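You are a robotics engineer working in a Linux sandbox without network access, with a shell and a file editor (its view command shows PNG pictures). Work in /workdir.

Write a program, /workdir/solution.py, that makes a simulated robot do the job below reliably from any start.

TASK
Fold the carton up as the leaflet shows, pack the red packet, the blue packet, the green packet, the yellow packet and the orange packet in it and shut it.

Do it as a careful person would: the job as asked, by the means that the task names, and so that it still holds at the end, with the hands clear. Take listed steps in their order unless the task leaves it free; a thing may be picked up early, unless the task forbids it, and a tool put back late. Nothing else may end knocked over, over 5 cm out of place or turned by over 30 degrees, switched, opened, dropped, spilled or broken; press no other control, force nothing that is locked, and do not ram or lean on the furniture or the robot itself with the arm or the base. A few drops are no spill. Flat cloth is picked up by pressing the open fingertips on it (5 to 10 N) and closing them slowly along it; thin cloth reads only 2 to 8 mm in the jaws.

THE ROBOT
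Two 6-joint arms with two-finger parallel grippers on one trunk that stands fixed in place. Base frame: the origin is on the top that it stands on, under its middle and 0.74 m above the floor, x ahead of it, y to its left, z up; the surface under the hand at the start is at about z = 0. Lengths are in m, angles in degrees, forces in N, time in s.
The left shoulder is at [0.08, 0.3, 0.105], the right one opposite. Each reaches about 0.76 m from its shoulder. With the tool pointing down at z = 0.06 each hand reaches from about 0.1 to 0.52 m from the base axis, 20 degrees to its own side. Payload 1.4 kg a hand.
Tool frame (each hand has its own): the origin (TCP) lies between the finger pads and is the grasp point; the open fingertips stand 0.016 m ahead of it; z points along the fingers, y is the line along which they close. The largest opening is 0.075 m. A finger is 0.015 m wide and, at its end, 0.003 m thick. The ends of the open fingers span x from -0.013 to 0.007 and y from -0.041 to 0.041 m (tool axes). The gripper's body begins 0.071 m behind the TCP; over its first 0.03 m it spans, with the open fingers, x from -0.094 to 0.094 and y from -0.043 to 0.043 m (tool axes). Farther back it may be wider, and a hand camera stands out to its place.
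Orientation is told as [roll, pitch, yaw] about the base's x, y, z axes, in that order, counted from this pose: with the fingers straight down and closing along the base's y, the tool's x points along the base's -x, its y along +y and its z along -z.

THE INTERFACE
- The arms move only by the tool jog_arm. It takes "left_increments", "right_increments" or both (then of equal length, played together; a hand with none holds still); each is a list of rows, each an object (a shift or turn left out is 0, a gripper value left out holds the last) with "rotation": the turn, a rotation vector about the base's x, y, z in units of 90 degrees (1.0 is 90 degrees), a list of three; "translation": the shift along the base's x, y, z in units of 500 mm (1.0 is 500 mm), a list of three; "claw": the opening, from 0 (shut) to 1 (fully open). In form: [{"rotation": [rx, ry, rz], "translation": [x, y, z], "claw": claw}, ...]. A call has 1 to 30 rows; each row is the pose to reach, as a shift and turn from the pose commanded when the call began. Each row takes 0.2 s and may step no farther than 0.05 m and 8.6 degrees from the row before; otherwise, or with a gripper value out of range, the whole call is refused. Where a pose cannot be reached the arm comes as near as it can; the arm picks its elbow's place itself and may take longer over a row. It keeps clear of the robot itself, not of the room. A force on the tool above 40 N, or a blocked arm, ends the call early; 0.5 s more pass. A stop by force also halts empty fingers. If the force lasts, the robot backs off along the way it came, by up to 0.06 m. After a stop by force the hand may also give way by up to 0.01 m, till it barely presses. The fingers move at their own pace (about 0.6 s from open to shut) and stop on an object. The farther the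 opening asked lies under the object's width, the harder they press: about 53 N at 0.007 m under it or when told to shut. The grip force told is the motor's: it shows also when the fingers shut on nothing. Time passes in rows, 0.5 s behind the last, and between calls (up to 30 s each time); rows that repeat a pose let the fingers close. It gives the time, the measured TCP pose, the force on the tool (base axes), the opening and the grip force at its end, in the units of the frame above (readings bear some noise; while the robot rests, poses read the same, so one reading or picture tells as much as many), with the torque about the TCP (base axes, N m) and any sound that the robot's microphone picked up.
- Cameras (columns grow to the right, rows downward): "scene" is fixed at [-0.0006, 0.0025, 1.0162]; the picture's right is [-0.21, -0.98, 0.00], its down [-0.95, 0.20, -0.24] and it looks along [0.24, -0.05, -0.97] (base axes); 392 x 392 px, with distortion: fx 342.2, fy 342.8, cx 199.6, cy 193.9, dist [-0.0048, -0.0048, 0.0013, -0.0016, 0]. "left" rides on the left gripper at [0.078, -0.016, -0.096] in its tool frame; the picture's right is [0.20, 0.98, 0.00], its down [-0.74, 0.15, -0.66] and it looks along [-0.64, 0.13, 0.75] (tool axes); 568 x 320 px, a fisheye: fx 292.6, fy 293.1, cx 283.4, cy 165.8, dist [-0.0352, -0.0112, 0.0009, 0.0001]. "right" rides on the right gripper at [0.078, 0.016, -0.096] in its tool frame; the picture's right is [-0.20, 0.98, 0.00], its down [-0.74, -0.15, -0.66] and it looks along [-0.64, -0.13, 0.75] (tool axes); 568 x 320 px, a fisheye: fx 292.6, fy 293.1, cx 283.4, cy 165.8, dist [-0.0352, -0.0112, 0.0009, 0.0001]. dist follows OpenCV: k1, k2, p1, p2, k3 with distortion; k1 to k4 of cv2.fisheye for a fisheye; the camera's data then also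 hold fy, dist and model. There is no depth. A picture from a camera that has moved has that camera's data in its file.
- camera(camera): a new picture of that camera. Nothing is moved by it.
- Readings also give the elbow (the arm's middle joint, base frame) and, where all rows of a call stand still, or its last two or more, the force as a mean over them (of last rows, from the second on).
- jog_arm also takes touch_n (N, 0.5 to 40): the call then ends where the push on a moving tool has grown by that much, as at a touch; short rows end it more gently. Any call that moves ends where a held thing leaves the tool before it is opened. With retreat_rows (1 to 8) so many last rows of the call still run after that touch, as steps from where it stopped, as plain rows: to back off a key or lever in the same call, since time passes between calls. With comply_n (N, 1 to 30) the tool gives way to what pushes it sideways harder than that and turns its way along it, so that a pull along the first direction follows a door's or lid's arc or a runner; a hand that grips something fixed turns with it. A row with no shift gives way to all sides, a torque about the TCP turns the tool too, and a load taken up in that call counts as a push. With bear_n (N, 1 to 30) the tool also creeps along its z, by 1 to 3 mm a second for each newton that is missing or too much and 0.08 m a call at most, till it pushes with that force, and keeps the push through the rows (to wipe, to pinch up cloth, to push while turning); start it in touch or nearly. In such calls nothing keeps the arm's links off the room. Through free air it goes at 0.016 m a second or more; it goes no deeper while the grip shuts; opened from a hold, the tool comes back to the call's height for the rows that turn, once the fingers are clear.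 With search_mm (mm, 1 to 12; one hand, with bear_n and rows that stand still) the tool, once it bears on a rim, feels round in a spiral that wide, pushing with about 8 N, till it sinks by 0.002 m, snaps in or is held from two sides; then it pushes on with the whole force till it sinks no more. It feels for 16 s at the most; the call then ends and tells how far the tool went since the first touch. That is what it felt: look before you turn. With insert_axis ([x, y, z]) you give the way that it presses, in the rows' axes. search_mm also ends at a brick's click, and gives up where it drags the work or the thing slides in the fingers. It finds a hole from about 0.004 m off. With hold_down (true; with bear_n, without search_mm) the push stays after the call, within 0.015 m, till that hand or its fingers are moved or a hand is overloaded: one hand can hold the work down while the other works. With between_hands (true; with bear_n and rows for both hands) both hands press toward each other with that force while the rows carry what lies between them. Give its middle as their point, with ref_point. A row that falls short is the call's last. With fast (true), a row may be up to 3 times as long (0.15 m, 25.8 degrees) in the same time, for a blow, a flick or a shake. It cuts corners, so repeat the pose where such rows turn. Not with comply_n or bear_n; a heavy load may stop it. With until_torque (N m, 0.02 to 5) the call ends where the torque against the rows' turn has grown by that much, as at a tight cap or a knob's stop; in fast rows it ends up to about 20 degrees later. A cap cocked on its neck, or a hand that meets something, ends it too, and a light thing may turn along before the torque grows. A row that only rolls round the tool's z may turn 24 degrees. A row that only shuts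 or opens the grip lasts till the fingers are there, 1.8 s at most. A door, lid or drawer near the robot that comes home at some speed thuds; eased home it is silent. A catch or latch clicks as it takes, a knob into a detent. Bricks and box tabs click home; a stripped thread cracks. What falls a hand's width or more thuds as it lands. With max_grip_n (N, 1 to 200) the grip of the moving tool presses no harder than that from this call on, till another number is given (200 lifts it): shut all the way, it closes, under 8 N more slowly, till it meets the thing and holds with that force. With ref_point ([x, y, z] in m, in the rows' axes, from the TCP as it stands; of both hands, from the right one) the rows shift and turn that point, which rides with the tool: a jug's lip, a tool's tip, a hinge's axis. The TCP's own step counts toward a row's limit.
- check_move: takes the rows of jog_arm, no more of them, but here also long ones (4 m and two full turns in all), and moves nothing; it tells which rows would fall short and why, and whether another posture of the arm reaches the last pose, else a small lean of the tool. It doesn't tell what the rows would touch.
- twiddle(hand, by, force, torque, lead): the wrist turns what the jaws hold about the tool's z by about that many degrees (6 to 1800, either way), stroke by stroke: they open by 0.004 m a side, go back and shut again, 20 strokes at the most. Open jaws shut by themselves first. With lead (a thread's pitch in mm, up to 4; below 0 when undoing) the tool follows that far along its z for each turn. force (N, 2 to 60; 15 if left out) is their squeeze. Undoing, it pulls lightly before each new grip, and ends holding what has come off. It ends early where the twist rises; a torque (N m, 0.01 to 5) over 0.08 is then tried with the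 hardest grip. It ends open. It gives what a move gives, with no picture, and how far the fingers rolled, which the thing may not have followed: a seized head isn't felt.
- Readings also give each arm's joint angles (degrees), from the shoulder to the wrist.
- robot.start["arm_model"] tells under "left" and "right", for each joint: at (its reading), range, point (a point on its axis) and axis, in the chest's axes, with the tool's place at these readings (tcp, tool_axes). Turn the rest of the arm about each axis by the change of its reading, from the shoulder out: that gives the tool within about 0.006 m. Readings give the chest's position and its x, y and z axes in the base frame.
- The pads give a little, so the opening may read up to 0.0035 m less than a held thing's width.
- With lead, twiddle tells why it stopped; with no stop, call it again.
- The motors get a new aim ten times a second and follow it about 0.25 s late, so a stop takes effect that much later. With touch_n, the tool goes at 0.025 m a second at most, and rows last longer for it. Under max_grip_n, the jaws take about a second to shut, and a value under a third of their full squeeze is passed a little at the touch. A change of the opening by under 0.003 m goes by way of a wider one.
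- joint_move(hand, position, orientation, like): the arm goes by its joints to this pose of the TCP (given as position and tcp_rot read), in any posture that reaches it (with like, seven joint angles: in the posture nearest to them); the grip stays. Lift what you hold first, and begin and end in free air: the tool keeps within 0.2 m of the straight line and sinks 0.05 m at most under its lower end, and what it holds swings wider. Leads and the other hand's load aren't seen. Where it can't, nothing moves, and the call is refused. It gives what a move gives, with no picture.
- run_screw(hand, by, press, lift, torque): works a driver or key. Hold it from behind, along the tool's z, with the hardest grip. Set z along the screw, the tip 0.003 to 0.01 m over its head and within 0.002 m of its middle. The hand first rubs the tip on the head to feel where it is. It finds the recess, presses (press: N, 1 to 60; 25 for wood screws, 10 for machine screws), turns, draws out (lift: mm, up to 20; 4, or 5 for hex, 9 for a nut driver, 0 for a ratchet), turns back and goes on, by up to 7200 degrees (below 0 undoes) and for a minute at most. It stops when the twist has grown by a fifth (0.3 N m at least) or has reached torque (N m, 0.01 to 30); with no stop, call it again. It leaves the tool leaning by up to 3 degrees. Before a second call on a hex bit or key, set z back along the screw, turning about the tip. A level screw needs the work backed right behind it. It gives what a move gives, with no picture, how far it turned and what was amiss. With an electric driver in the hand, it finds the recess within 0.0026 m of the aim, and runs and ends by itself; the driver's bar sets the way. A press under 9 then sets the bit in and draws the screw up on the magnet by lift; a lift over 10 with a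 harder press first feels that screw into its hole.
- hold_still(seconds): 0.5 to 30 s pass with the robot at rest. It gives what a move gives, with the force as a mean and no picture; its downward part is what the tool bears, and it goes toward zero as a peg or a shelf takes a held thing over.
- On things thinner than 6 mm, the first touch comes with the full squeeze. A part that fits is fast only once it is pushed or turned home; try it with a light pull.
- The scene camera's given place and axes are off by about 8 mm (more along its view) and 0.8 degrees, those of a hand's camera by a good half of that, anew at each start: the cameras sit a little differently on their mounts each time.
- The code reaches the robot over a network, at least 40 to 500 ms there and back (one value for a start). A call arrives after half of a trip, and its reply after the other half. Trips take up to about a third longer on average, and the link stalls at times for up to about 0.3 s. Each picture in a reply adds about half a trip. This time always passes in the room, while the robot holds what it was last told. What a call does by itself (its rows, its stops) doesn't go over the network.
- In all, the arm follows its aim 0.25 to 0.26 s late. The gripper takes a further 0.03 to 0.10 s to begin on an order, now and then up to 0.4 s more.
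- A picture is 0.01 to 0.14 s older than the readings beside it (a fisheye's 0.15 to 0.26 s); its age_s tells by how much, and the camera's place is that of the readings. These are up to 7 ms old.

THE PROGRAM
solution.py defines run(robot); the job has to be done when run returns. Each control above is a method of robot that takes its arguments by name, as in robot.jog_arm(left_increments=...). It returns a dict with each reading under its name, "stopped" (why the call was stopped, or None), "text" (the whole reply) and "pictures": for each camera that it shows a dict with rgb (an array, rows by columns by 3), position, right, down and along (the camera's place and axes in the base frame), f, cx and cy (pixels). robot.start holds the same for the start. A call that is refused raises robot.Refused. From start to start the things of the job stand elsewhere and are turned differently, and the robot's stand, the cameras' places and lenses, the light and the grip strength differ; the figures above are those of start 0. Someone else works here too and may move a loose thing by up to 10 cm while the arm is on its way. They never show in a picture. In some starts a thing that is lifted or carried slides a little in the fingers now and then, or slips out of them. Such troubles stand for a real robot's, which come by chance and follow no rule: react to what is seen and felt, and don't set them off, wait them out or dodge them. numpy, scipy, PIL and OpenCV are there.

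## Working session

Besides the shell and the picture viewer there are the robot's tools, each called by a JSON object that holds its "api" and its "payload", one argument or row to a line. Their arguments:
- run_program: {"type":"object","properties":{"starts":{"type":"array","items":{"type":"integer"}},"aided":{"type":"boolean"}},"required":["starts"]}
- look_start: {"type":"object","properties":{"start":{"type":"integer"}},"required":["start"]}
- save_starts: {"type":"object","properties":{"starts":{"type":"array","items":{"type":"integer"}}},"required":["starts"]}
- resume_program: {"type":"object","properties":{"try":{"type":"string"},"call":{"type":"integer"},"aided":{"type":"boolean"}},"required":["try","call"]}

Start 0 reads:
clock: 0.0
left_position: [0.3986, 0.2919, 0.1154]
left_tcp_rot: [-1.1, 0.1, 0.2]
left_ft_force: [-0.4, 0.7, 0.0]
left_torque: [0.0, 0.03, 0.01]
left_gripper_width: 0.075
left_gripper_force: 0.0
left_joint angles: [0.7, 24.8, 0.0, 76.4, 78.8, 88.9, 0.9]
left_elbow: [0.1911, 0.2981, 0.345]
right_position: [0.3995, -0.292, 0.1221]
right_tcp_rot: [1.2, 0.5, -0.5]
right_ft_force: [0.1, 0.1, 0.2]
right_torque: [0.01, -0.04, 0.05]
right_gripper_width: 0.075
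right_gripper_force: 0.0
right_joint angles: [0.6, 25.6, 0.0, 73.9, 81.0, 88.8, 1.1]
right_elbow: [0.1941, -0.299, 0.3429]
chest position: [0.0002, -0.0, 0.105]
chest axes: [[1.0, 0.0, 0.0], [0.0, 1.0, 0.0], [0.0, 0.0, 1.0]]
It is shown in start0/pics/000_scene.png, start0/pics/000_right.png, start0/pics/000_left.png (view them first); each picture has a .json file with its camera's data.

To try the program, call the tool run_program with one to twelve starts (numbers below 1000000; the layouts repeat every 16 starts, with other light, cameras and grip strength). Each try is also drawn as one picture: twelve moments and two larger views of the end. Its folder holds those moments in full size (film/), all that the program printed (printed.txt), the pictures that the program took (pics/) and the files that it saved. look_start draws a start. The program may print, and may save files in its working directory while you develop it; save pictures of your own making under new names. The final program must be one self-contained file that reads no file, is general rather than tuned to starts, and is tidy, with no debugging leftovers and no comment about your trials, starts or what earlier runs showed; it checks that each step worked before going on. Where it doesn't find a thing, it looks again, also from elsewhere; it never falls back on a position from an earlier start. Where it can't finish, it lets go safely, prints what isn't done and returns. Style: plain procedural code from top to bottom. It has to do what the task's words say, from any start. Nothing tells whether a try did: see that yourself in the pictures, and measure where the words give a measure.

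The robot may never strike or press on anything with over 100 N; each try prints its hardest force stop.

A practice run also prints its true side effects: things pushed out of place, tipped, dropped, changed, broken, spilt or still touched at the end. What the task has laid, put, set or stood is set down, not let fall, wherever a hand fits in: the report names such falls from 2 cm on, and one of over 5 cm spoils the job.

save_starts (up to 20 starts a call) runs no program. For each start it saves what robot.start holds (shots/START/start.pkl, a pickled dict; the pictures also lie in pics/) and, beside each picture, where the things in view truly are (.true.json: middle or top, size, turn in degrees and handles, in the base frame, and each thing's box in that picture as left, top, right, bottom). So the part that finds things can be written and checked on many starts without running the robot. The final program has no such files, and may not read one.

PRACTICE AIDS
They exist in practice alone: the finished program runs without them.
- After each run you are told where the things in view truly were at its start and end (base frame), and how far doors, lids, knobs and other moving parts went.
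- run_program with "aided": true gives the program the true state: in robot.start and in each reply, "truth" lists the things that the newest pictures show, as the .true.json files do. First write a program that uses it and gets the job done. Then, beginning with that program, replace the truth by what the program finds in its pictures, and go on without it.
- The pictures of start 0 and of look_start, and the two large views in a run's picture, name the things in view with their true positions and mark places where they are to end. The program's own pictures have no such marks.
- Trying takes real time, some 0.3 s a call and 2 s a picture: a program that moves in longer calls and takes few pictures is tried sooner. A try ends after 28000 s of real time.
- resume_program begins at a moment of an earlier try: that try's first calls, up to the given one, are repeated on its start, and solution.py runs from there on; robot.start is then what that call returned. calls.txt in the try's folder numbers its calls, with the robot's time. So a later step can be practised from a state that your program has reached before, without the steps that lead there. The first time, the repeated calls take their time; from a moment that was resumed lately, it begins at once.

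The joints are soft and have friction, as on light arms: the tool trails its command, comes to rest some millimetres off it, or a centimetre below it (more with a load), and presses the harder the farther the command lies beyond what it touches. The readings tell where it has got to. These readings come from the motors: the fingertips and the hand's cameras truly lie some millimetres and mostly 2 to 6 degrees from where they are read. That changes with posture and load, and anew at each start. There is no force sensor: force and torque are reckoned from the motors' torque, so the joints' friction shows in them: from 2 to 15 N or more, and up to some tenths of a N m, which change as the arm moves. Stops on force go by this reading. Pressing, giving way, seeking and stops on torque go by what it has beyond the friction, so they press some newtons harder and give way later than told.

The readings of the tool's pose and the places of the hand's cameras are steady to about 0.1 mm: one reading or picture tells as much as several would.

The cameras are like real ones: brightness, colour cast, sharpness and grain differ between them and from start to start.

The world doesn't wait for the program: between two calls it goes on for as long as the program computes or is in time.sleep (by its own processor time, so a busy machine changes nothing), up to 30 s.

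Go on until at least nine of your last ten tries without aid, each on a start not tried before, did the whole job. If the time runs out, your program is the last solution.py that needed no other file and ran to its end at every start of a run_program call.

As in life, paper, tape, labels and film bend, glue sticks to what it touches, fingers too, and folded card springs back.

```bash
cd /workdir; ls -laR . | head -50; cat start0/pics/*.json; nproc; free -g; python3 -c "import cv2, scipy, numpy; print(cv2.__version__, scipy.__version__, numpy.__version__)"
```

```text
.:
total 16
drwxr-xr-x  4 agent agent 4096 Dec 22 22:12 .
drwxr-xr-x 22 root  root  4096 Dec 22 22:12 ..
drwxr-xr-x  2 agent agent 4096 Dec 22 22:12 pics
drwxr-xr-x  3 agent agent 4096 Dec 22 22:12 start0

./pics:
total 8
drwxr-xr-x 2 agent agent 4096 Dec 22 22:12 .
drwxr-xr-x 4 agent agent 4096 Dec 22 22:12 ..

./start0:
total 12
drwxr-xr-x 3 agent agent 4096 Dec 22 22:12 .
drwxr-xr-x 4 agent agent 4096 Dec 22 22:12 ..
drwxr-xr-x 2 agent agent 4096 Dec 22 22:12 pics

./start0/pics:
total 768
drwxr-xr-x 2 agent agent   4096 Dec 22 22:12 .
drwxr-xr-x 3 agent agent   4096 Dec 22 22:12 ..
-rw-r--r-- 1 agent agent    274 Jan  1  1970 000_left.json
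-rw-r--r-- 1 agent agent 262277 Jan  1  1970 000_left.png
-rw-r--r-- 1 agent agent    274 Jan  1  1970 000_right.json
-rw-r--r-- 1 agent agent 248200 Jan  1  1970 000_right.png
-rw-r--r-- 1 agent agent    279 Jan  1  1970 000_scene.json
-rw-r--r-- 1 agent agent 249597 Jan  1  1970 000_scene.png
{"position": [0.3202, 0.2775, 0.2119], "right": [-0.2058, 0.9784, -0.0195], "down": [0.7384, 0.1682, 0.6531], "along": [0.6423, 0.12, -0.7571], "f": 292.6, "cx": 283.4, "cy": 165.8, "fy": 293.1, "dist": [-0.0352, -0.0112, 0.0009, 0.0001], "model": "fisheye", "age_s": 0.236}{"position": [0.323, -0.2779, 0.2193], "right": [0.2123, 0.977, 0.018], "down": [0.7419, -0.1733, 0.6477], "along": [0.6359, -0.1241, -0.7617], "f": 292.6, "cx": 283.4, "cy": 165.8, "fy": 293.1, "dist": [-0.0352, -0.0112, 0.0009, 0.0001], "model": "fisheye", "age_s": 0.202}{"position": [-0.0006, 0.0025, 1.0162], "right": [-0.2054, -0.9787, 0.0], "down": [-0.9499, 0.1994, -0.2407], "along": [0.2356, -0.0494, -0.9706], "f": 342.2, "cx": 199.6, "cy": 193.9, "fy": 342.8, "dist": [-0.0048, -0.0048, 0.0013, -0.0016, 0], "model": "radial", "age_s": 0.12}2
               total        used        free      shared  buff/cache   available
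Mem:               3           0           3           0           0           3
Swap:              0           0           0
4.12.0 1.16.1 2.3.5
```

View /workdir/start0/pics/000_scene.png

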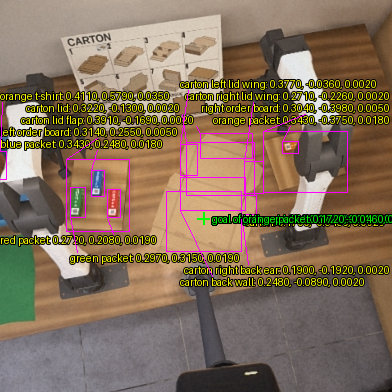

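View /workdir/start0/pics/000_right.png

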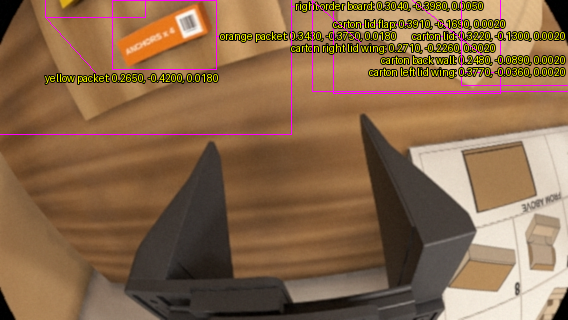

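View /workdir/start0/pics/000_left.png

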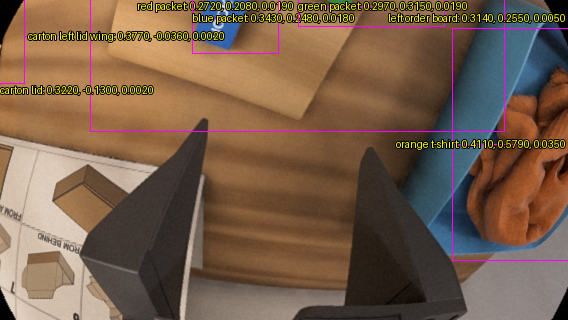

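{"api": "save_starts", "payload": {
  "starts": [0,1,2,3,4,5,6,7,8,9,10,11,12,13,14,15]
}}

```text
shots/0: start.pkl, pics/000_scene.true.json, pics/000_right.true.json, pics/000_left.true.json
shots/1: start.pkl, pics/000_scene.true.json, pics/000_right.true.json, pics/000_left.true.json
shots/2: start.pkl, pics/000_scene.true.json, pics/000_right.true.json, pics/000_left.true.json
shots/3: start.pkl, pics/000_scene.true.json, pics/000_right.true.json, pics/000_left.true.json
shots/4: start.pkl, pics/000_scene.true.json, pics/000_right.true.json, pics/000_left.true.json
shots/5: start.pkl, pics/000_scene.true.json, pics/000_right.true.json, pics/000_left.true.json
shots/6: start.pkl, pics/000_scene.true.json, pics/000_right.true.json, pics/000_left.true.json
shots/7: start.pkl, pics/000_scene.true.json, pics/000_right.true.json, pics/000_left.true.json
shots/8: start.pkl, pics/000_scene.true.json, pics/000_right.true.json, pics/000_left.true.json
shots/9: start.pkl, pics/000_scene.true.json, pics/000_right.true.json, pics/000_left.true.json
shots/10: start.pkl, pics/000_scene.true.json, pics/000_right.true.json, pics/000_left.true.json
shots/11: start.pkl, pics/000_scene.true.json, pics/000_right.true.json, pics/000_left.true.json
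shots/12: start.pkl, pics/000_scene.true.json, pics/000_right.true.json, pics/000_left.true.json
shots/13: start.pkl, pics/000_scene.true.json, pics/000_right.true.json, pics/000_left.true.json
shots/14: start.pkl, pics/000_scene.true.json, pics/000_right.true.json, pics/000_left.true.json
shots/15: start.pkl, pics/000_scene.true.json, pics/000_right.true.json, pics/000_left.true.json
```

```bash
cd /workdir; ls -R shots/0; cat shots/0/pics/000_scene.true.json; echo; python3 -c "
import pickle
d=pickle.load(open('shots/0/start.pkl','rb'))
for k,v in d.items():
    if k!='pictures': print(k,':',v)
for k,v in d['pictures'].items():
    print(k,{a:(b if a!='rgb' else b.shape) for a,b in v.items()})
"
```

```text
shots/0:
pics
start.pkl

shots/0/pics:
000_left.json
000_left.png
000_left.true.json
000_right.json
000_right.png
000_right.true.json
000_scene.json
000_scene.png
000_scene.true.json
{"time_s": 0.0, "things": [{"name": "carton", "centre": [0.17, -0.045, 0.002], "size": [0.193, 0.133, 0.003], "yaw": -119.0, "tilt": 0, "foot_top_z": [0.0, 0.003], "box": [166, 191, 241, 251]}, {"name": "red packet", "centre": [0.272, 0.208, 0.019], "size": [0.082, 0.027, 0.02], "yaw": 167.0, "tilt": 0, "foot_top_z": [0.009, 0.029], "box": [107, 189, 120, 217]}, {"name": "carton inside", "top": [0.172, -0.046, 0.003], "size": [0.166, 0.096], "yaw": -119.0}, {"name": "blue packet", "centre": [0.343, 0.248, 0.018], "size": [0.078, 0.026, 0.018], "yaw": 167.0, "tilt": 0, "foot_top_z": [0.009, 0.027], "box": [91, 170, 104, 196]}, {"name": "green packet", "centre": [0.297, 0.315, 0.019], "size": [0.086, 0.028, 0.02], "yaw": 167.0, "tilt": 0, "foot_top_z": [0.009, 0.029], "box": [70, 187, 85, 217]}, {"name": "yellow packet", "centre": [0.265, -0.42, 0.018], "size": [0.07, 0.024, 0.018], "yaw":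 93.0, "tilt": 0, "foot_top_z": [0.009, 0.027]}, {"name": "orange packet", "centre": [0.343, -0.375, 0.018], "size": [0.074, 0.024, 0.017], "yaw": 93.0, "tilt": 0, "foot_top_z": [0.009, 0.026], "box": [282, 141, 298, 153]}, {"name": "left order board", "centre": [0.314, 0.255, 0.005], "size": [0.17, 0.22, 0.009], "yaw": 77.0, "tilt": 0, "foot_top_z": [0.0, 0.009], "box": [66, 159, 129, 231]}, {"name": "carton lid flap", "centre": [0.391, -0.169, 0.002], "handles": [[0.4, -0.174, 0.002]], "moves": "turns", "axis": [-0.49, -0.87, 0.0], "pivot": [0.375, -0.16, 0.002], "now": 0.0, "shut_open": [90.0, 0.0], "box": [200, 133, 252, 158]}, {"name": "right order board", "centre": [0.304, -0.398, 0.005], "size": [0.17, 0.22, 0.009], "yaw": 3.0, "tilt": 0, "foot_top_z": [0.0, 0.009], "box": [263, 131, 347, 192]}, {"name": "carton right lid wing", "centre": [0.271, -0.226, 0.002], "handles": [[0.274, -0.242, 0.002]], "moves": "turns", "axis": [-0.87, 0.49, 0.0], "pivot": [0.277, -0.21, 0.002], "now": 0.0, "shut_open": [90.0, 0.0], "box": [244, 161, 263, 193]}, {"name": "carton lid", "centre": [0.322, -0.13, 0.002], "moves": "turns", "axis": [-0.49, -0.87, 0.0], "pivot": [0.268, -0.1, 0.002], "now": -0.0, "shut_open": [90.0, 0.0], "box": [186, 142, 254, 195]}, {"name": "carton right back ear", "centre": [0.19, -0.192, 0.002], "handles": [[0.208, -0.198, 0.002]], "moves": "turns", "axis": [-0.49, -0.87, 0.0], "pivot": [0.167, -0.181, 0.002], "now": 0.0, "shut_open": [90.0, 0.0], "box": [241, 195, 256, 214]}, {"name": "carton back wall", "centre": [0.248, -0.089, 0.002], "moves": "turns", "axis": [-0.49, -0.87, 0.0], "pivot": [0.228, -0.078, 0.002], "now": -0.0, "shut_open": [90.0, 0.0], "box": [180, 177, 245, 210]}, {"name": "carton left lid wing", "centre": [0.377, -0.036, 0.002], "handles":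 [[0.392, -0.031, 0.002]], "moves": "turns", "axis": [0.87, -0.49, 0.0], "pivot": [0.366, -0.05, 0.002], "now": 0.0, "shut_open": [90.0, 0.0], "box": [180, 144, 197, 175]}, {"name": "orange t-shirt", "centre": [0.411, 0.579, 0.035], "corners": [[0.297, 0.603, 0.007], [0.375, 0.482, 0.021], [0.523, 0.57, 0.053], [0.385, 0.678, 0.017]], "top_z": 0.101, "own_corners": [[0.383, 0.545, 0.006], [0.394, 0.603, 0.005], [0.379, 0.665, 0.005], [0.448, 0.531, 0.005]], "lies_open": 0.2, "neck": [0.427, 0.635, 0.026], "box": [-1, 151, 6, 179]}]}
stopped : None
text : clock: 0.0
left_position: [0.3986, 0.2919, 0.1154]
left_tcp_rot: [-1.1, 0.1, 0.2]
left_ft_force: [-0.4, 0.7, 0.0]
left_torque: [0.0, 0.03, 0.01]
left_gripper_width: 0.075
left_gripper_force: 0.0
left_joint angles: [0.7, 24.8, 0.0, 76.4, 78.8, 88.9, 0.9]
left_elbow: [0.1911, 0.2981, 0.345]
right_position: [0.3995, -0.292, 0.1221]
right_tcp_rot: [1.2, 0.5, -0.5]
right_ft_force: [0.1, 0.1, 0.2]
right_torque: [0.01, -0.04, 0.05]
right_gripper_width: 0.075
right_gripper_force: 0.0
right_joint angles: [0.6, 25.6, 0.0, 73.9, 81.0, 88.8, 1.1]
right_elbow: [0.1941, -0.299, 0.3429]
chest position: [0.0002, -0.0, 0.105]
chest axes: [[1.0, 0.0, 0.0], [0.0, 1.0, 0.0], [0.0, 0.0, 1.0]]
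clock : 0.0
left_position : [0.3986, 0.2919, 0.1154]
left_tcp_rot : [-1.1, 0.1, 0.2]
left_ft_force : [-0.4, 0.7, 0.0]
left_torque : [0.0, 0.03, 0.01]
left_gripper_width : 0.075
left_gripper_force : 0.0
left_joint angles : [0.7, 24.8, 0.0, 76.4, 78.8, 88.9, 0.9]
left_elbow : [0.1911, 0.2981, 0.345]
right_position : [0.3995, -0.292, 0.1221]
right_tcp_rot : [1.2, 0.5, -0.5]
right_ft_force : [0.1, 0.1, 0.2]
right_torque : [0.01, -0.04, 0.05]
right_gripper_width : 0.075
right_gripper_force : 0.0
right_joint angles : [0.6, 25.6, 0.0, 73.9, 81.0, 88.8, 1.1]
right_elbow : [0.1941, -0.299, 0.3429]
chest position : [0.0002, -0.0, 0.105]
chest axes : [[1.0, 0.0, 0.0], [0.0, 1.0, 0.0], [0.0, 0.0, 1.0]]
arm_model : {'left': {'at': [0.69, 24.83, 0.0, 76.43, 78.8, 88.89, 0.89], 'range': [[-148.0, 173.0], [-88.0, 118.0], [0.0, 0.0], [2.0, 175.0], [-88.0, 88.0], [2.0, 178.0], [-118.0, 118.0]], 'point': [[0.06, 0.3, -0.0409], [0.08, 0.2997, 0.0], [0.08, 0.2997, 0.0], [0.1909, 0.2984, 0.2396], [0.4428, 0.2954, 0.2506], [0.4823, 0.2949, 0.1766], [0.4427, 0.2947, 0.1413]], 'axis': [[0.0, 0.0, -1.0], [0.012, 0.9999, 0.0], [0.0, 0.0, 0.0], [0.012, 0.9999, 0.0], [0.012, 0.9999, 0.0], [0.9999, -0.012, -0.0011], [0.0013, 0.0193, 0.9998]], 'slides': [False, False, False, False, False, False, False], 'tcp': [0.3985, 0.292, 0.0104], 'tool_axes': [[-1.0, -0.0036, 0.0014], [-0.0036, 0.9998, -0.0193], [-0.0013, -0.0193, -0.9998]]}, 'right': {'at': [0.62, 25.59, 0.0, 73.87, 81.01, 88.79, 1.13], 'range': [[-148.0, 173.0], [-88.0, 118.0], [0.0, 0.0], [2.0, 175.0], [-88.0, 88.0], [2.0, 178.0], [-118.0, 118.0]], 'point': [[0.06, -0.3, -0.0409], [0.08, -0.2998, 0.0], [0.08, -0.2998, 0.0], [0.194, -0.2985, 0.2381], [0.4455, -0.2958, 0.2571], [0.4844, -0.2954, 0.1828], [0.4446, -0.2951, 0.1478]], 'axis': [[0.0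, 0.0, 1.0], [-0.0108, 0.9999, 0.0], [0.0, 0.0, 0.0], [-0.0108, 0.9999, 0.0], [-0.0108, 0.9999, 0.0], [-0.9999, -0.0108, 0.0081], [-0.0083, 0.021, -0.9997]], 'slides': [False, False, False, False, False, False, False], 'tcp': [0.3996, -0.292, 0.0172], 'tool_axes': [[-0.9999, 0.009, 0.0085], [0.0091, 0.9997, 0.0209], [-0.0083, 0.021, -0.9997]]}}
scene {'position': array([-6.0000e-04,  2.5000e-03,  1.0162e+00]), 'right': array([-0.2054, -0.9787,  0.    ]), 'down': array([-0.9499,  0.1994, -0.2407]), 'along': array([ 0.2356, -0.0494, -0.9706]), 'f': 342.2, 'cx': 199.6, 'cy': 193.9, 'fy': 342.8, 'dist': array([-0.0048, -0.0048,  0.0013, -0.0016,  0.    ]), 'model': 'radial', 'age_s': 0.12, 'rgb': (392, 392, 3)}
right {'position': array([ 0.323 , -0.2779,  0.2193]), 'right': array([0.2123, 0.977 , 0.018 ]), 'down': array([ 0.7419, -0.1733,  0.6477]), 'along': array([ 0.6359, -0.1241, -0.7617]), 'f': 292.6, 'cx': 283.4, 'cy': 165.8, 'fy': 293.1, 'dist': array([-0.0352, -0.0112,  0.0009,  0.0001]), 'model': 'fisheye', 'age_s': 0.202, 'rgb': (320, 568, 3)}
left {'position': array([0.3202, 0.2775, 0.2119]), 'right': array([-0.2058,  0.9784, -0.0195]), 'down': array([0.7384, 0.1682, 0.6531]), 'along': array([ 0.6423,  0.12  , -0.7571]), 'f': 292.6, 'cx': 283.4, 'cy': 165.8, 'fy': 293.1, 'dist': array([-0.0352, -0.0112,  0.0009,  0.0001]), 'model': 'fisheye', 'age_s': 0.236, 'rgb': (320, 568, 3)}
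```

```bash
cd /workdir; mkdir -p v; python3 -c "
import pickle,cv2,numpy as np
ims=[pickle.load(open(f'shots/{i}/start.pkl','rb'))['pictures']['scene']['rgb'] for i in range(16)]
g=np.vstack([np.hstack(ims[r*4:r*4+4]) for r in range(4)])
cv2.imwrite('v/all.png',g[...,::-1])
cv2.imwrite('v/s0.png',cv2.resize(ims[0][...,::-1],None,fx=3,fy=3,interpolation=cv2.INTER_CUBIC))
"
```

```text
(no output)
```

View /workdir/v/all.png

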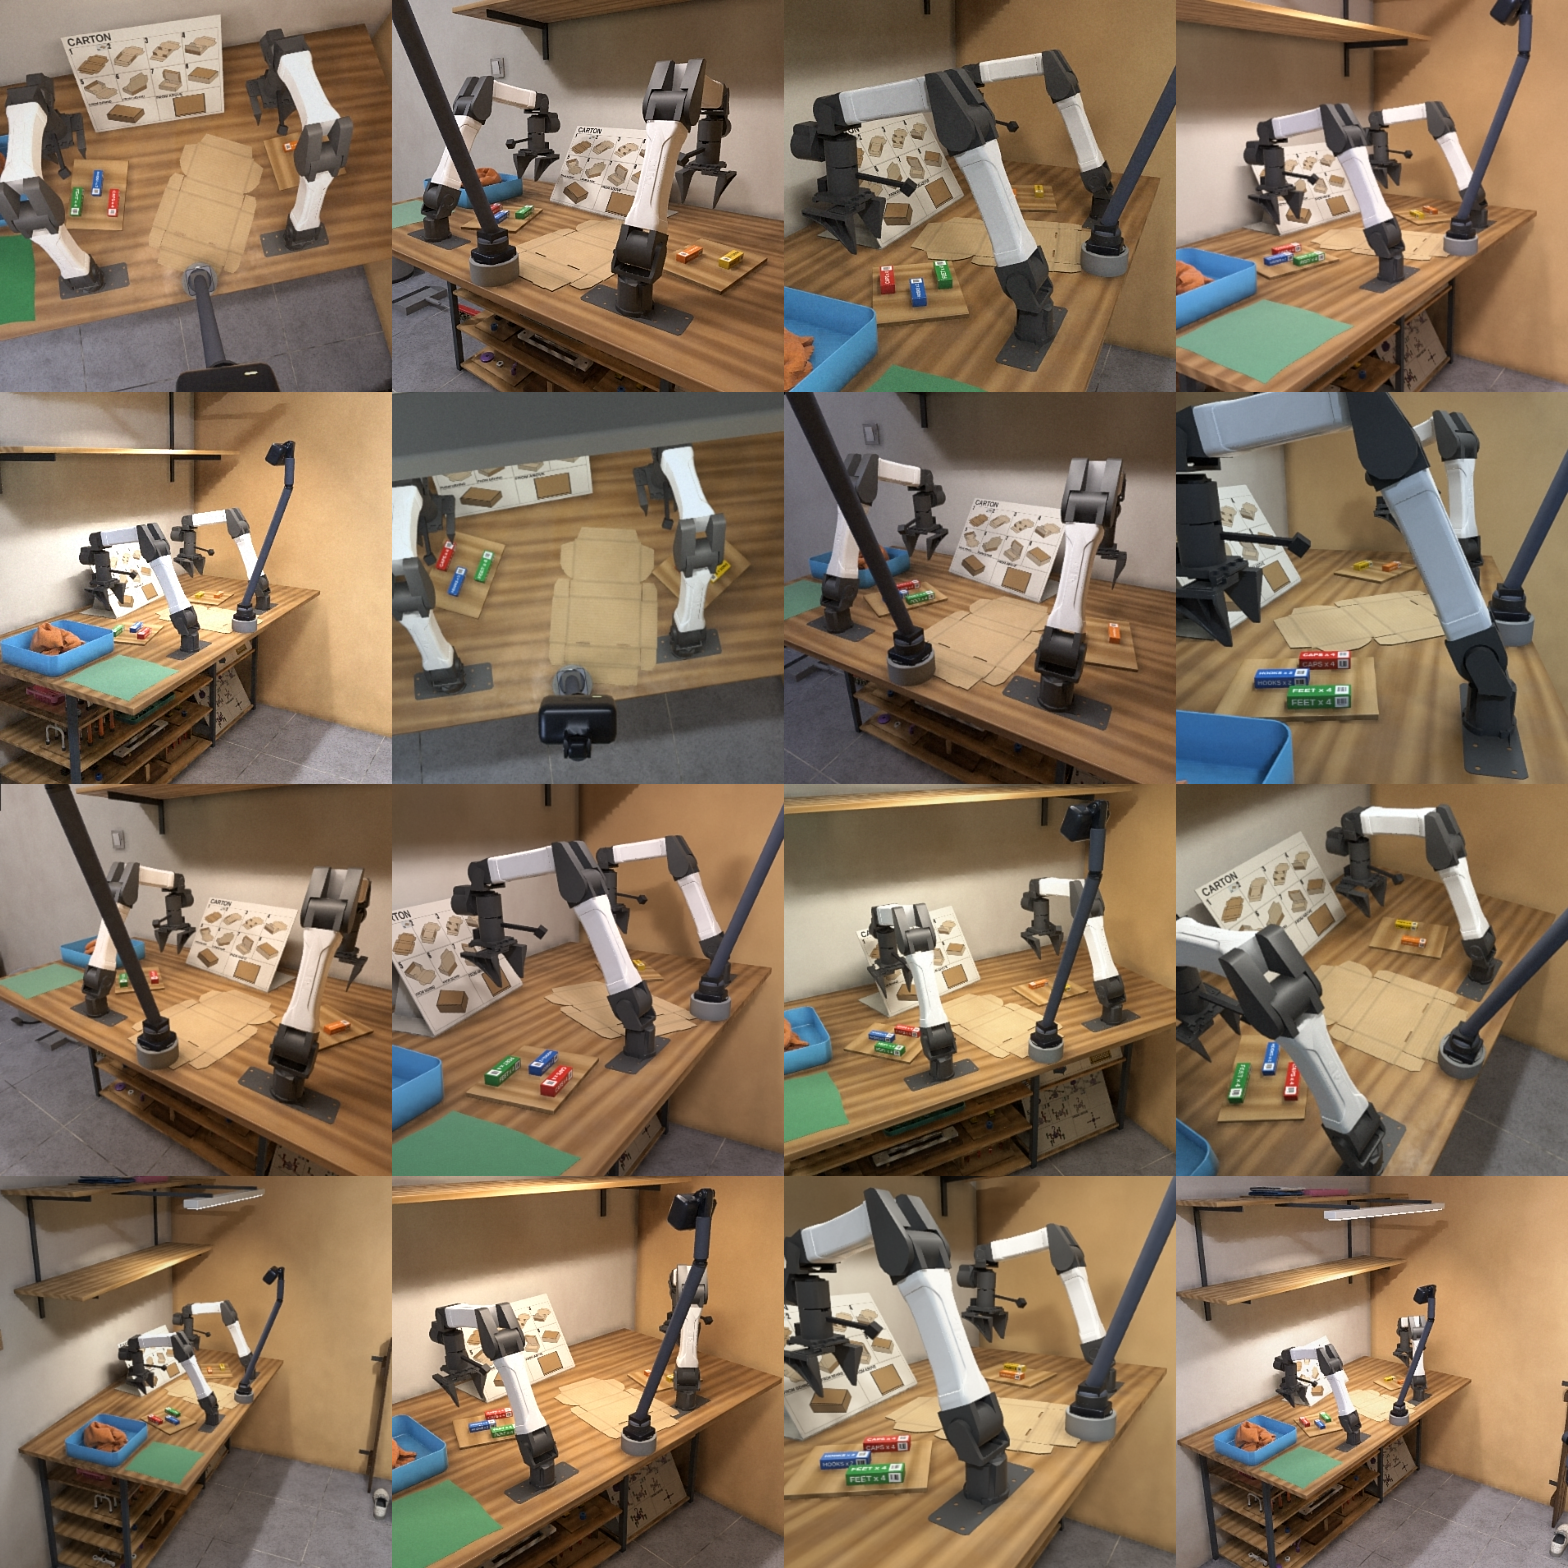

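View /workdir/v/s0.png

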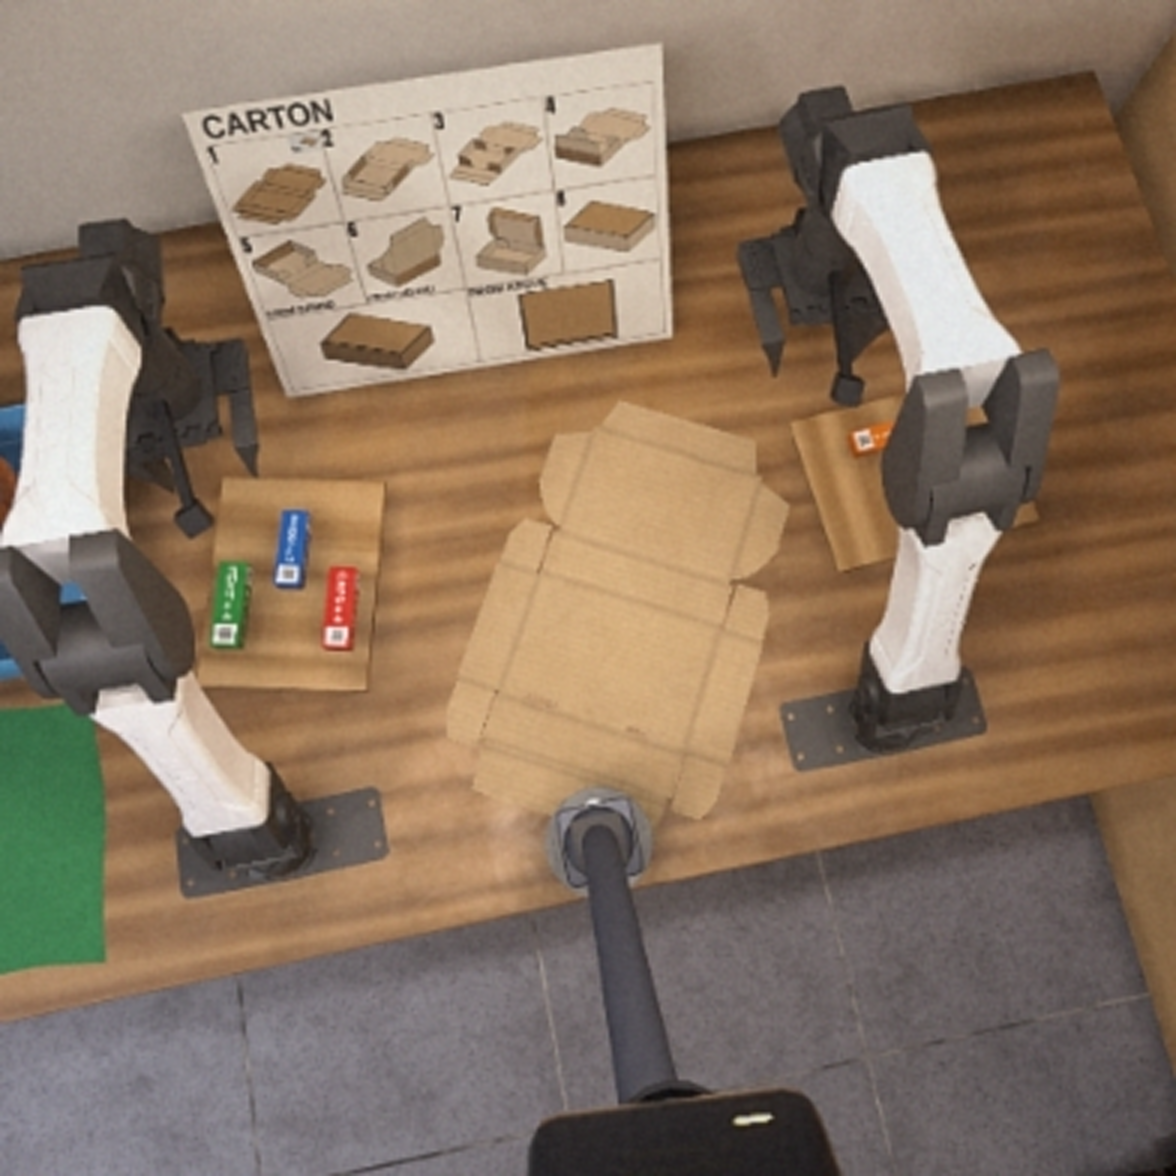

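```bash
cd /workdir; cat > tr.py <<'E'
import json,glob,numpy as np
def truth(i):
    T={}
    for f in sorted(glob.glob(f'shots/{i}/pics/*.true.json')):
        for t in json.load(open(f))['things']: T[t['name']]=t
    return T
if __name__=='__main__':
  names={}
  for i in range(16):
    T=truth(i)
    c=T.get('carton')
    print(i,c and (c['centre'],c['size'],c['yaw']), T.get('carton inside'))
    for n in T:
        if 'packet' in n or 'board' in n: print('    ',n,T[n]['centre'],T[n]['size'],T[n]['yaw'])
        names.setdefault(n,[]).append(i)
  for n in names: print(n,names[n])
E
python3 tr.py
```

```text
0 ([0.17, -0.045, 0.002], [0.193, 0.133, 0.003], -119.0) {'name': 'carton inside', 'top': [0.172, -0.046, 0.003], 'size': [0.166, 0.096], 'yaw': -119.0}
     red packet [0.272, 0.208, 0.019] [0.082, 0.027, 0.02] 167.0
     blue packet [0.343, 0.248, 0.018] [0.078, 0.026, 0.018] 167.0
     green packet [0.297, 0.315, 0.019] [0.086, 0.028, 0.02] 167.0
     yellow packet [0.265, -0.42, 0.018] [0.07, 0.024, 0.018] 93.0
     orange packet [0.343, -0.375, 0.018] [0.074, 0.024, 0.017] 93.0
     left order board [0.314, 0.255, 0.005] [0.17, 0.22, 0.009] 77.0
     right order board [0.304, -0.398, 0.005] [0.17, 0.22, 0.009] 3.0
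1 ([0.185, -0.067, 0.002], [0.193, 0.133, 0.003], -95.0) {'name': 'carton inside', 'top': [0.187, -0.067, 0.003], 'size': [0.166, 0.096], 'yaw': -95.0}
     red packet [0.277, 0.331, 0.019] [0.082, 0.027, 0.02] 22.0
     blue packet [0.242, 0.258, 0.018] [0.078, 0.026, 0.018] 22.0
     green packet [0.318, 0.229, 0.019] [0.086, 0.028, 0.02] 22.0
     yellow packet [0.325, -0.398, 0.018] [0.07, 0.024, 0.018] 168.0
     orange packet [0.302, -0.312, 0.018] [0.074, 0.024, 0.017] 168.0
     right order board [0.314, -0.355, 0.005] [0.17, 0.22, 0.009] 78.0
     left order board [0.27, 0.269, 0.005] [0.17, 0.22, 0.009] -68.0
2 ([0.186, -0.055, 0.002], [0.193, 0.133, 0.003], -77.0) None
     red packet [0.377, 0.264, 0.019] [0.082, 0.027, 0.02] -55.0
     blue packet [0.298, 0.282, 0.018] [0.078, 0.026, 0.018] -55.0
     green packet [0.287, 0.201, 0.019] [0.086, 0.028, 0.02] -55.0
     yellow packet [0.268, -0.389, 0.018] [0.07, 0.024, 0.018] 110.0
     orange packet [0.33, -0.324, 0.018] [0.074, 0.024, 0.017] 110.0
     left order board [0.315, 0.257, 0.005] [0.17, 0.22, 0.009] -145.0
     right order board [0.299, -0.357, 0.005] [0.17, 0.22, 0.009] 20.0
3 ([0.185, 0.024, 0.002], [0.193, 0.133, 0.003], -78.0) None
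     red packet [0.404, 0.298, 0.019] [0.082, 0.027, 0.02] -106.0
     blue packet [0.368, 0.371, 0.018] [0.078, 0.026, 0.018] -106.0
     green packet [0.298, 0.329, 0.019] [0.086, 0.028, 0.02] -106.0
     yellow packet [0.288, -0.279, 0.018] [0.07, 0.024, 0.018] -33.0
     orange packet [0.277, -0.368, 0.018] [0.074, 0.024, 0.017] -33.0
     left order board [0.36, 0.342, 0.005] [0.17, 0.22, 0.009] 164.0
     right order board [0.282, -0.324, 0.005] [0.17, 0.22, 0.009] -123.0
4 ([0.143, -0.053, 0.002], [0.193, 0.133, 0.003], -91.0) {'name': 'carton inside', 'top': [0.145, -0.053, 0.003], 'size': [0.166, 0.096], 'yaw': -91.0}
     red packet [0.266, 0.289, 0.019] [0.082, 0.027, 0.02] 107.0
     blue packet [0.336, 0.247, 0.018] [0.078, 0.026, 0.018] 107.0
     green packet [0.371, 0.321, 0.019] [0.086, 0.028, 0.02] 107.0
     yellow packet [0.381, -0.293, 0.018] [0.07, 0.024, 0.018] -82.0
     orange packet [0.308, -0.344, 0.018] [0.074, 0.024, 0.017] -82.0
     right order board [0.345, -0.319, 0.005] [0.17, 0.22, 0.009] -172.0
     left order board [0.327, 0.276, 0.005] [0.17, 0.22, 0.009] 17.0
5 ([0.155, -0.106, 0.002], [0.193, 0.133, 0.003], -102.0) {'name': 'carton inside', 'top': [0.157, -0.106, 0.003], 'size': [0.166, 0.096], 'yaw': -102.0}
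     red packet [0.398, 0.291, 0.019] [0.082, 0.027, 0.02] -25.0
     blue packet [0.321, 0.266, 0.018] [0.078, 0.026, 0.018] -25.0
     green packet [0.352, 0.191, 0.019] [0.086, 0.028, 0.02] -25.0
     yellow packet [0.243, -0.435, 0.018] [0.07, 0.024, 0.018] 124.0
     orange packet [0.287, -0.357, 0.018] [0.074, 0.024, 0.017] 124.0
     left order board [0.348, 0.254, 0.005] [0.17, 0.22, 0.009] -115.0
     right order board [0.265, -0.396, 0.005] [0.17, 0.22, 0.009] 34.0
6 ([0.171, -0.059, 0.002], [0.193, 0.133, 0.003], -94.0) {'name': 'carton inside', 'top': [0.173, -0.06, 0.003], 'size': [0.166, 0.096], 'yaw': -94.0}
     red packet [0.337, 0.302, 0.019] [0.082, 0.027, 0.02] -28.0
     blue packet [0.259, 0.282, 0.018] [0.078, 0.026, 0.018] -28.0
     green packet [0.285, 0.205, 0.019] [0.086, 0.028, 0.02] -28.0
     yellow packet [0.287, -0.288, 0.018] [0.07, 0.024, 0.018] 12.0
     orange packet [0.343, -0.358, 0.018] [0.074, 0.024, 0.017] 12.0
     right order board [0.315, -0.323, 0.005] [0.17, 0.22, 0.009] -78.0
     left order board [0.285, 0.268, 0.005] [0.17, 0.22, 0.009] -118.0
7 ([0.213, -0.088, 0.002], [0.193, 0.133, 0.003], -56.0) {'name': 'carton inside', 'top': [0.214, -0.087, 0.003], 'size': [0.166, 0.096], 'yaw': -56.0}
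     red packet [0.311, 0.195, 0.019] [0.082, 0.027, 0.02] -168.0
     blue packet [0.358, 0.261, 0.018] [0.078, 0.026, 0.018] -168.0
     green packet [0.288, 0.303, 0.019] [0.086, 0.028, 0.02] -168.0
     yellow packet [0.37, -0.449, 0.018] [0.07, 0.024, 0.018] -115.0
     orange packet [0.281, -0.452, 0.018] [0.074, 0.024, 0.017] -115.0
     left order board [0.329, 0.255, 0.005] [0.17, 0.22, 0.009] 102.0
     right order board [0.326, -0.451, 0.005] [0.17, 0.22, 0.009] 155.0
8 ([0.154, 0.001, 0.002], [0.193, 0.133, 0.003], -99.0) {'name': 'carton inside', 'top': [0.156, 0.001, 0.003], 'size': [0.166, 0.096], 'yaw': -99.0}
     red packet [0.332, 0.318, 0.019] [0.082, 0.027, 0.02] -132.0
     blue packet [0.332, 0.399, 0.018] [0.078, 0.026, 0.018] -132.0
     green packet [0.251, 0.392, 0.019] [0.086, 0.028, 0.02] -132.0
     yellow packet [0.356, -0.241, 0.018] [0.07, 0.024, 0.018] -30.0
     orange packet [0.35, -0.33, 0.018] [0.074, 0.024, 0.017] -30.0
     right order board [0.353, -0.285, 0.005] [0.17, 0.22, 0.009] -120.0
     left order board [0.312, 0.377, 0.005] [0.17, 0.22, 0.009] 138.0
9 ([0.186, 0.096, 0.002], [0.193, 0.133, 0.003], -120.0) None
     red packet [0.124, 0.522, 0.019] [0.082, 0.027, 0.02] 98.0
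     blue packet [0.187, 0.471, 0.018] [0.078, 0.026, 0.018] 98.0
     green packet [0.232, 0.538, 0.019] [0.086, 0.028, 0.02] 98.0
     yellow packet [0.326, -0.287, 0.018] [0.07, 0.024, 0.018] 130.0
     orange packet [0.361, -0.204, 0.018] [0.074, 0.024, 0.017] 130.0
     right order board [0.344, -0.246, 0.005] [0.17, 0.22, 0.009] 40.0
10 ([0.19, 0.017, 0.002], [0.193, 0.133, 0.003], -77.0) {'name': 'carton inside', 'top': [0.192, 0.017, 0.003], 'size': [0.166, 0.096], 'yaw': -77.0}
     red packet [0.299, 0.302, 0.019] [0.082, 0.027, 0.02] -140.0
     blue packet [0.31, 0.382, 0.018] [0.078, 0.026, 0.018] -140.0
     green packet [0.229, 0.386, 0.019] [0.086, 0.028, 0.02] -140.0
     yellow packet [0.305, -0.281, 0.018] [0.07, 0.024, 0.018] 91.0
     orange packet [0.384, -0.239, 0.018] [0.074, 0.024, 0.017] 91.0
     right order board [0.345, -0.26, 0.005] [0.17, 0.22, 0.009] 1.0
     left order board [0.287, 0.363, 0.005] [0.17, 0.22, 0.009] 130.0
11 ([0.194, -0.05, 0.002], [0.193, 0.133, 0.003], -86.0) {'name': 'carton inside', 'top': [0.195, -0.049, 0.003], 'size': [0.166, 0.096], 'yaw': -86.0}
     red packet [0.275, 0.243, 0.019] [0.082, 0.027, 0.02] 123.0
     blue packet [0.354, 0.223, 0.018] [0.078, 0.026, 0.018] 123.0
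     green packet [0.367, 0.304, 0.019] [0.086, 0.028, 0.02] 123.0
     yellow packet [0.346, -0.395, 0.018] [0.07, 0.024, 0.018] -164.0
     orange packet [0.286, -0.329, 0.018] [0.074, 0.024, 0.017] -164.0
     left order board [0.338, 0.248, 0.005] [0.17, 0.22, 0.009] 33.0
     right order board [0.316, -0.362, 0.005] [0.17, 0.22, 0.009] 106.0
12 ([0.163, 0.011, 0.002], [0.193, 0.133, 0.003], -101.0) None
     red packet [0.307, 0.41, 0.019] [0.082, 0.027, 0.02] -23.0
     blue packet [0.231, 0.383, 0.018] [0.078, 0.026, 0.018] -23.0
     green packet [0.264, 0.309, 0.019] [0.086, 0.028, 0.02] -23.0
     yellow packet [0.248, -0.343, 0.018] [0.07, 0.024, 0.018] 118.0
     orange packet [0.299, -0.27, 0.018] [0.074, 0.024, 0.017] 118.0
     right order board [0.273, -0.306, 0.005] [0.17, 0.22, 0.009] 28.0
     left order board [0.258, 0.371, 0.005] [0.17, 0.22, 0.009] -113.0
13 ([0.177, -0.131, 0.002], [0.193, 0.133, 0.003], -98.0) {'name': 'carton inside', 'top': [0.179, -0.131, 0.003], 'size': [0.166, 0.096], 'yaw': -98.0}
     red packet [0.413, 0.19, 0.019] [0.082, 0.027, 0.02] -113.0
     blue packet [0.386, 0.267, 0.018] [0.078, 0.026, 0.018] -113.0
     green packet [0.312, 0.233, 0.019] [0.086, 0.028, 0.02] -113.0
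     yellow packet [0.203, -0.433, 0.018] [0.07, 0.024, 0.018] 74.0
     orange packet [0.291, -0.418, 0.018] [0.074, 0.024, 0.017] 74.0
     left order board [0.374, 0.239, 0.005] [0.17, 0.22, 0.009] 157.0
     right order board [0.247, -0.425, 0.005] [0.17, 0.22, 0.009] -16.0
14 ([0.174, 0.03, 0.002], [0.193, 0.133, 0.003], -79.0) {'name': 'carton inside', 'top': [0.175, 0.031, 0.003], 'size': [0.166, 0.096], 'yaw': -79.0}
     red packet [0.285, 0.284, 0.019] [0.082, 0.027, 0.02] -143.0
     blue packet [0.299, 0.364, 0.018] [0.078, 0.026, 0.018] -143.0
     green packet [0.218, 0.371, 0.019] [0.086, 0.028, 0.02] -143.0
     yellow packet [0.359, -0.34, 0.018] [0.07, 0.024, 0.018] 177.0
     orange packet [0.323, -0.258, 0.018] [0.074, 0.024, 0.017] 177.0
     right order board [0.341, -0.299, 0.005] [0.17, 0.22, 0.009] 87.0
     left order board [0.276, 0.346, 0.005] [0.17, 0.22, 0.009] 127.0
15 ([0.167, -0.096, 0.002], [0.193, 0.133, 0.003], -101.0) {'name': 'carton inside', 'top': [0.169, -0.096, 0.003], 'size': [0.166, 0.096], 'yaw': -101.0}
     red packet [0.362, 0.296, 0.019] [0.082, 0.027, 0.02] -27.0
     blue packet [0.284, 0.275, 0.018] [0.078, 0.026, 0.018] -27.0
     green packet [0.313, 0.198, 0.019] [0.086, 0.028, 0.02] -27.0
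     yellow packet [0.337, -0.433, 0.018] [0.07, 0.024, 0.018] -109.0
     orange packet [0.248, -0.446, 0.018] [0.074, 0.024, 0.017] -109.0
     left order board [0.311, 0.261, 0.005] [0.17, 0.22, 0.009] -117.0
     right order board [0.293, -0.44, 0.005] [0.17, 0.22, 0.009] 161.0
carton [0, 1, 2, 3, 4, 5, 6, 7, 8, 9, 10, 11, 12, 13, 14, 15]
red packet [0, 1, 2, 3, 4, 5, 6, 7, 8, 9, 10, 11, 12, 13, 14, 15]
carton inside [0, 1, 4, 5, 6, 7, 8, 10, 11, 13, 14, 15]
blue packet [0, 1, 2, 3, 4, 5, 6, 7, 8, 9, 10, 11, 12, 13, 14, 15]
green packet [0, 1, 2, 3, 4, 5, 6, 7, 8, 9, 10, 11, 12, 13, 14, 15]
yellow packet [0, 1, 2, 3, 4, 5, 6, 7, 8, 9, 10, 11, 12, 13, 14, 15]
orange packet [0, 1, 2, 3, 4, 5, 6, 7, 8, 9, 10, 11, 12, 13, 14, 15]
left order board [0, 1, 2, 3, 4, 5, 6, 7, 8, 10, 11, 12, 13, 14, 15]
carton lid flap [0, 1, 3, 4, 5, 6, 7, 8, 9, 10, 12, 14]
right order board [0, 1, 2, 3, 4, 5, 6, 7, 8, 9, 10, 11, 12, 13, 14, 15]
carton right lid wing [0, 1, 2, 3, 4, 5, 6, 8, 9, 10, 11, 12, 13, 14, 15]
carton lid [0, 1, 2, 3, 4, 5, 6, 7, 8, 9, 10, 11, 12, 14]
carton right back ear [0, 1, 2, 3, 4, 5, 6, 8, 10, 11, 12, 13, 14, 15]
carton back wall [0, 1, 3, 5, 6, 9]
carton left lid wing [0, 2, 3, 4, 5, 6, 7, 8, 9, 10, 11, 12, 14, 15]
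orange t-shirt [0, 2, 4, 5, 7, 13, 15]
carton right side [1, 2, 3, 6, 11, 13, 15]
carton leaflet [1, 2, 8, 9, 10, 11, 12, 14]
carton left back ear [2, 3, 4, 7, 8, 9, 10, 11, 12, 13, 14]
carton right front ear [7, 13]
blue washing tub [7, 13, 15]
carton left side [9, 12, 15]
carton left front ear [9]
```

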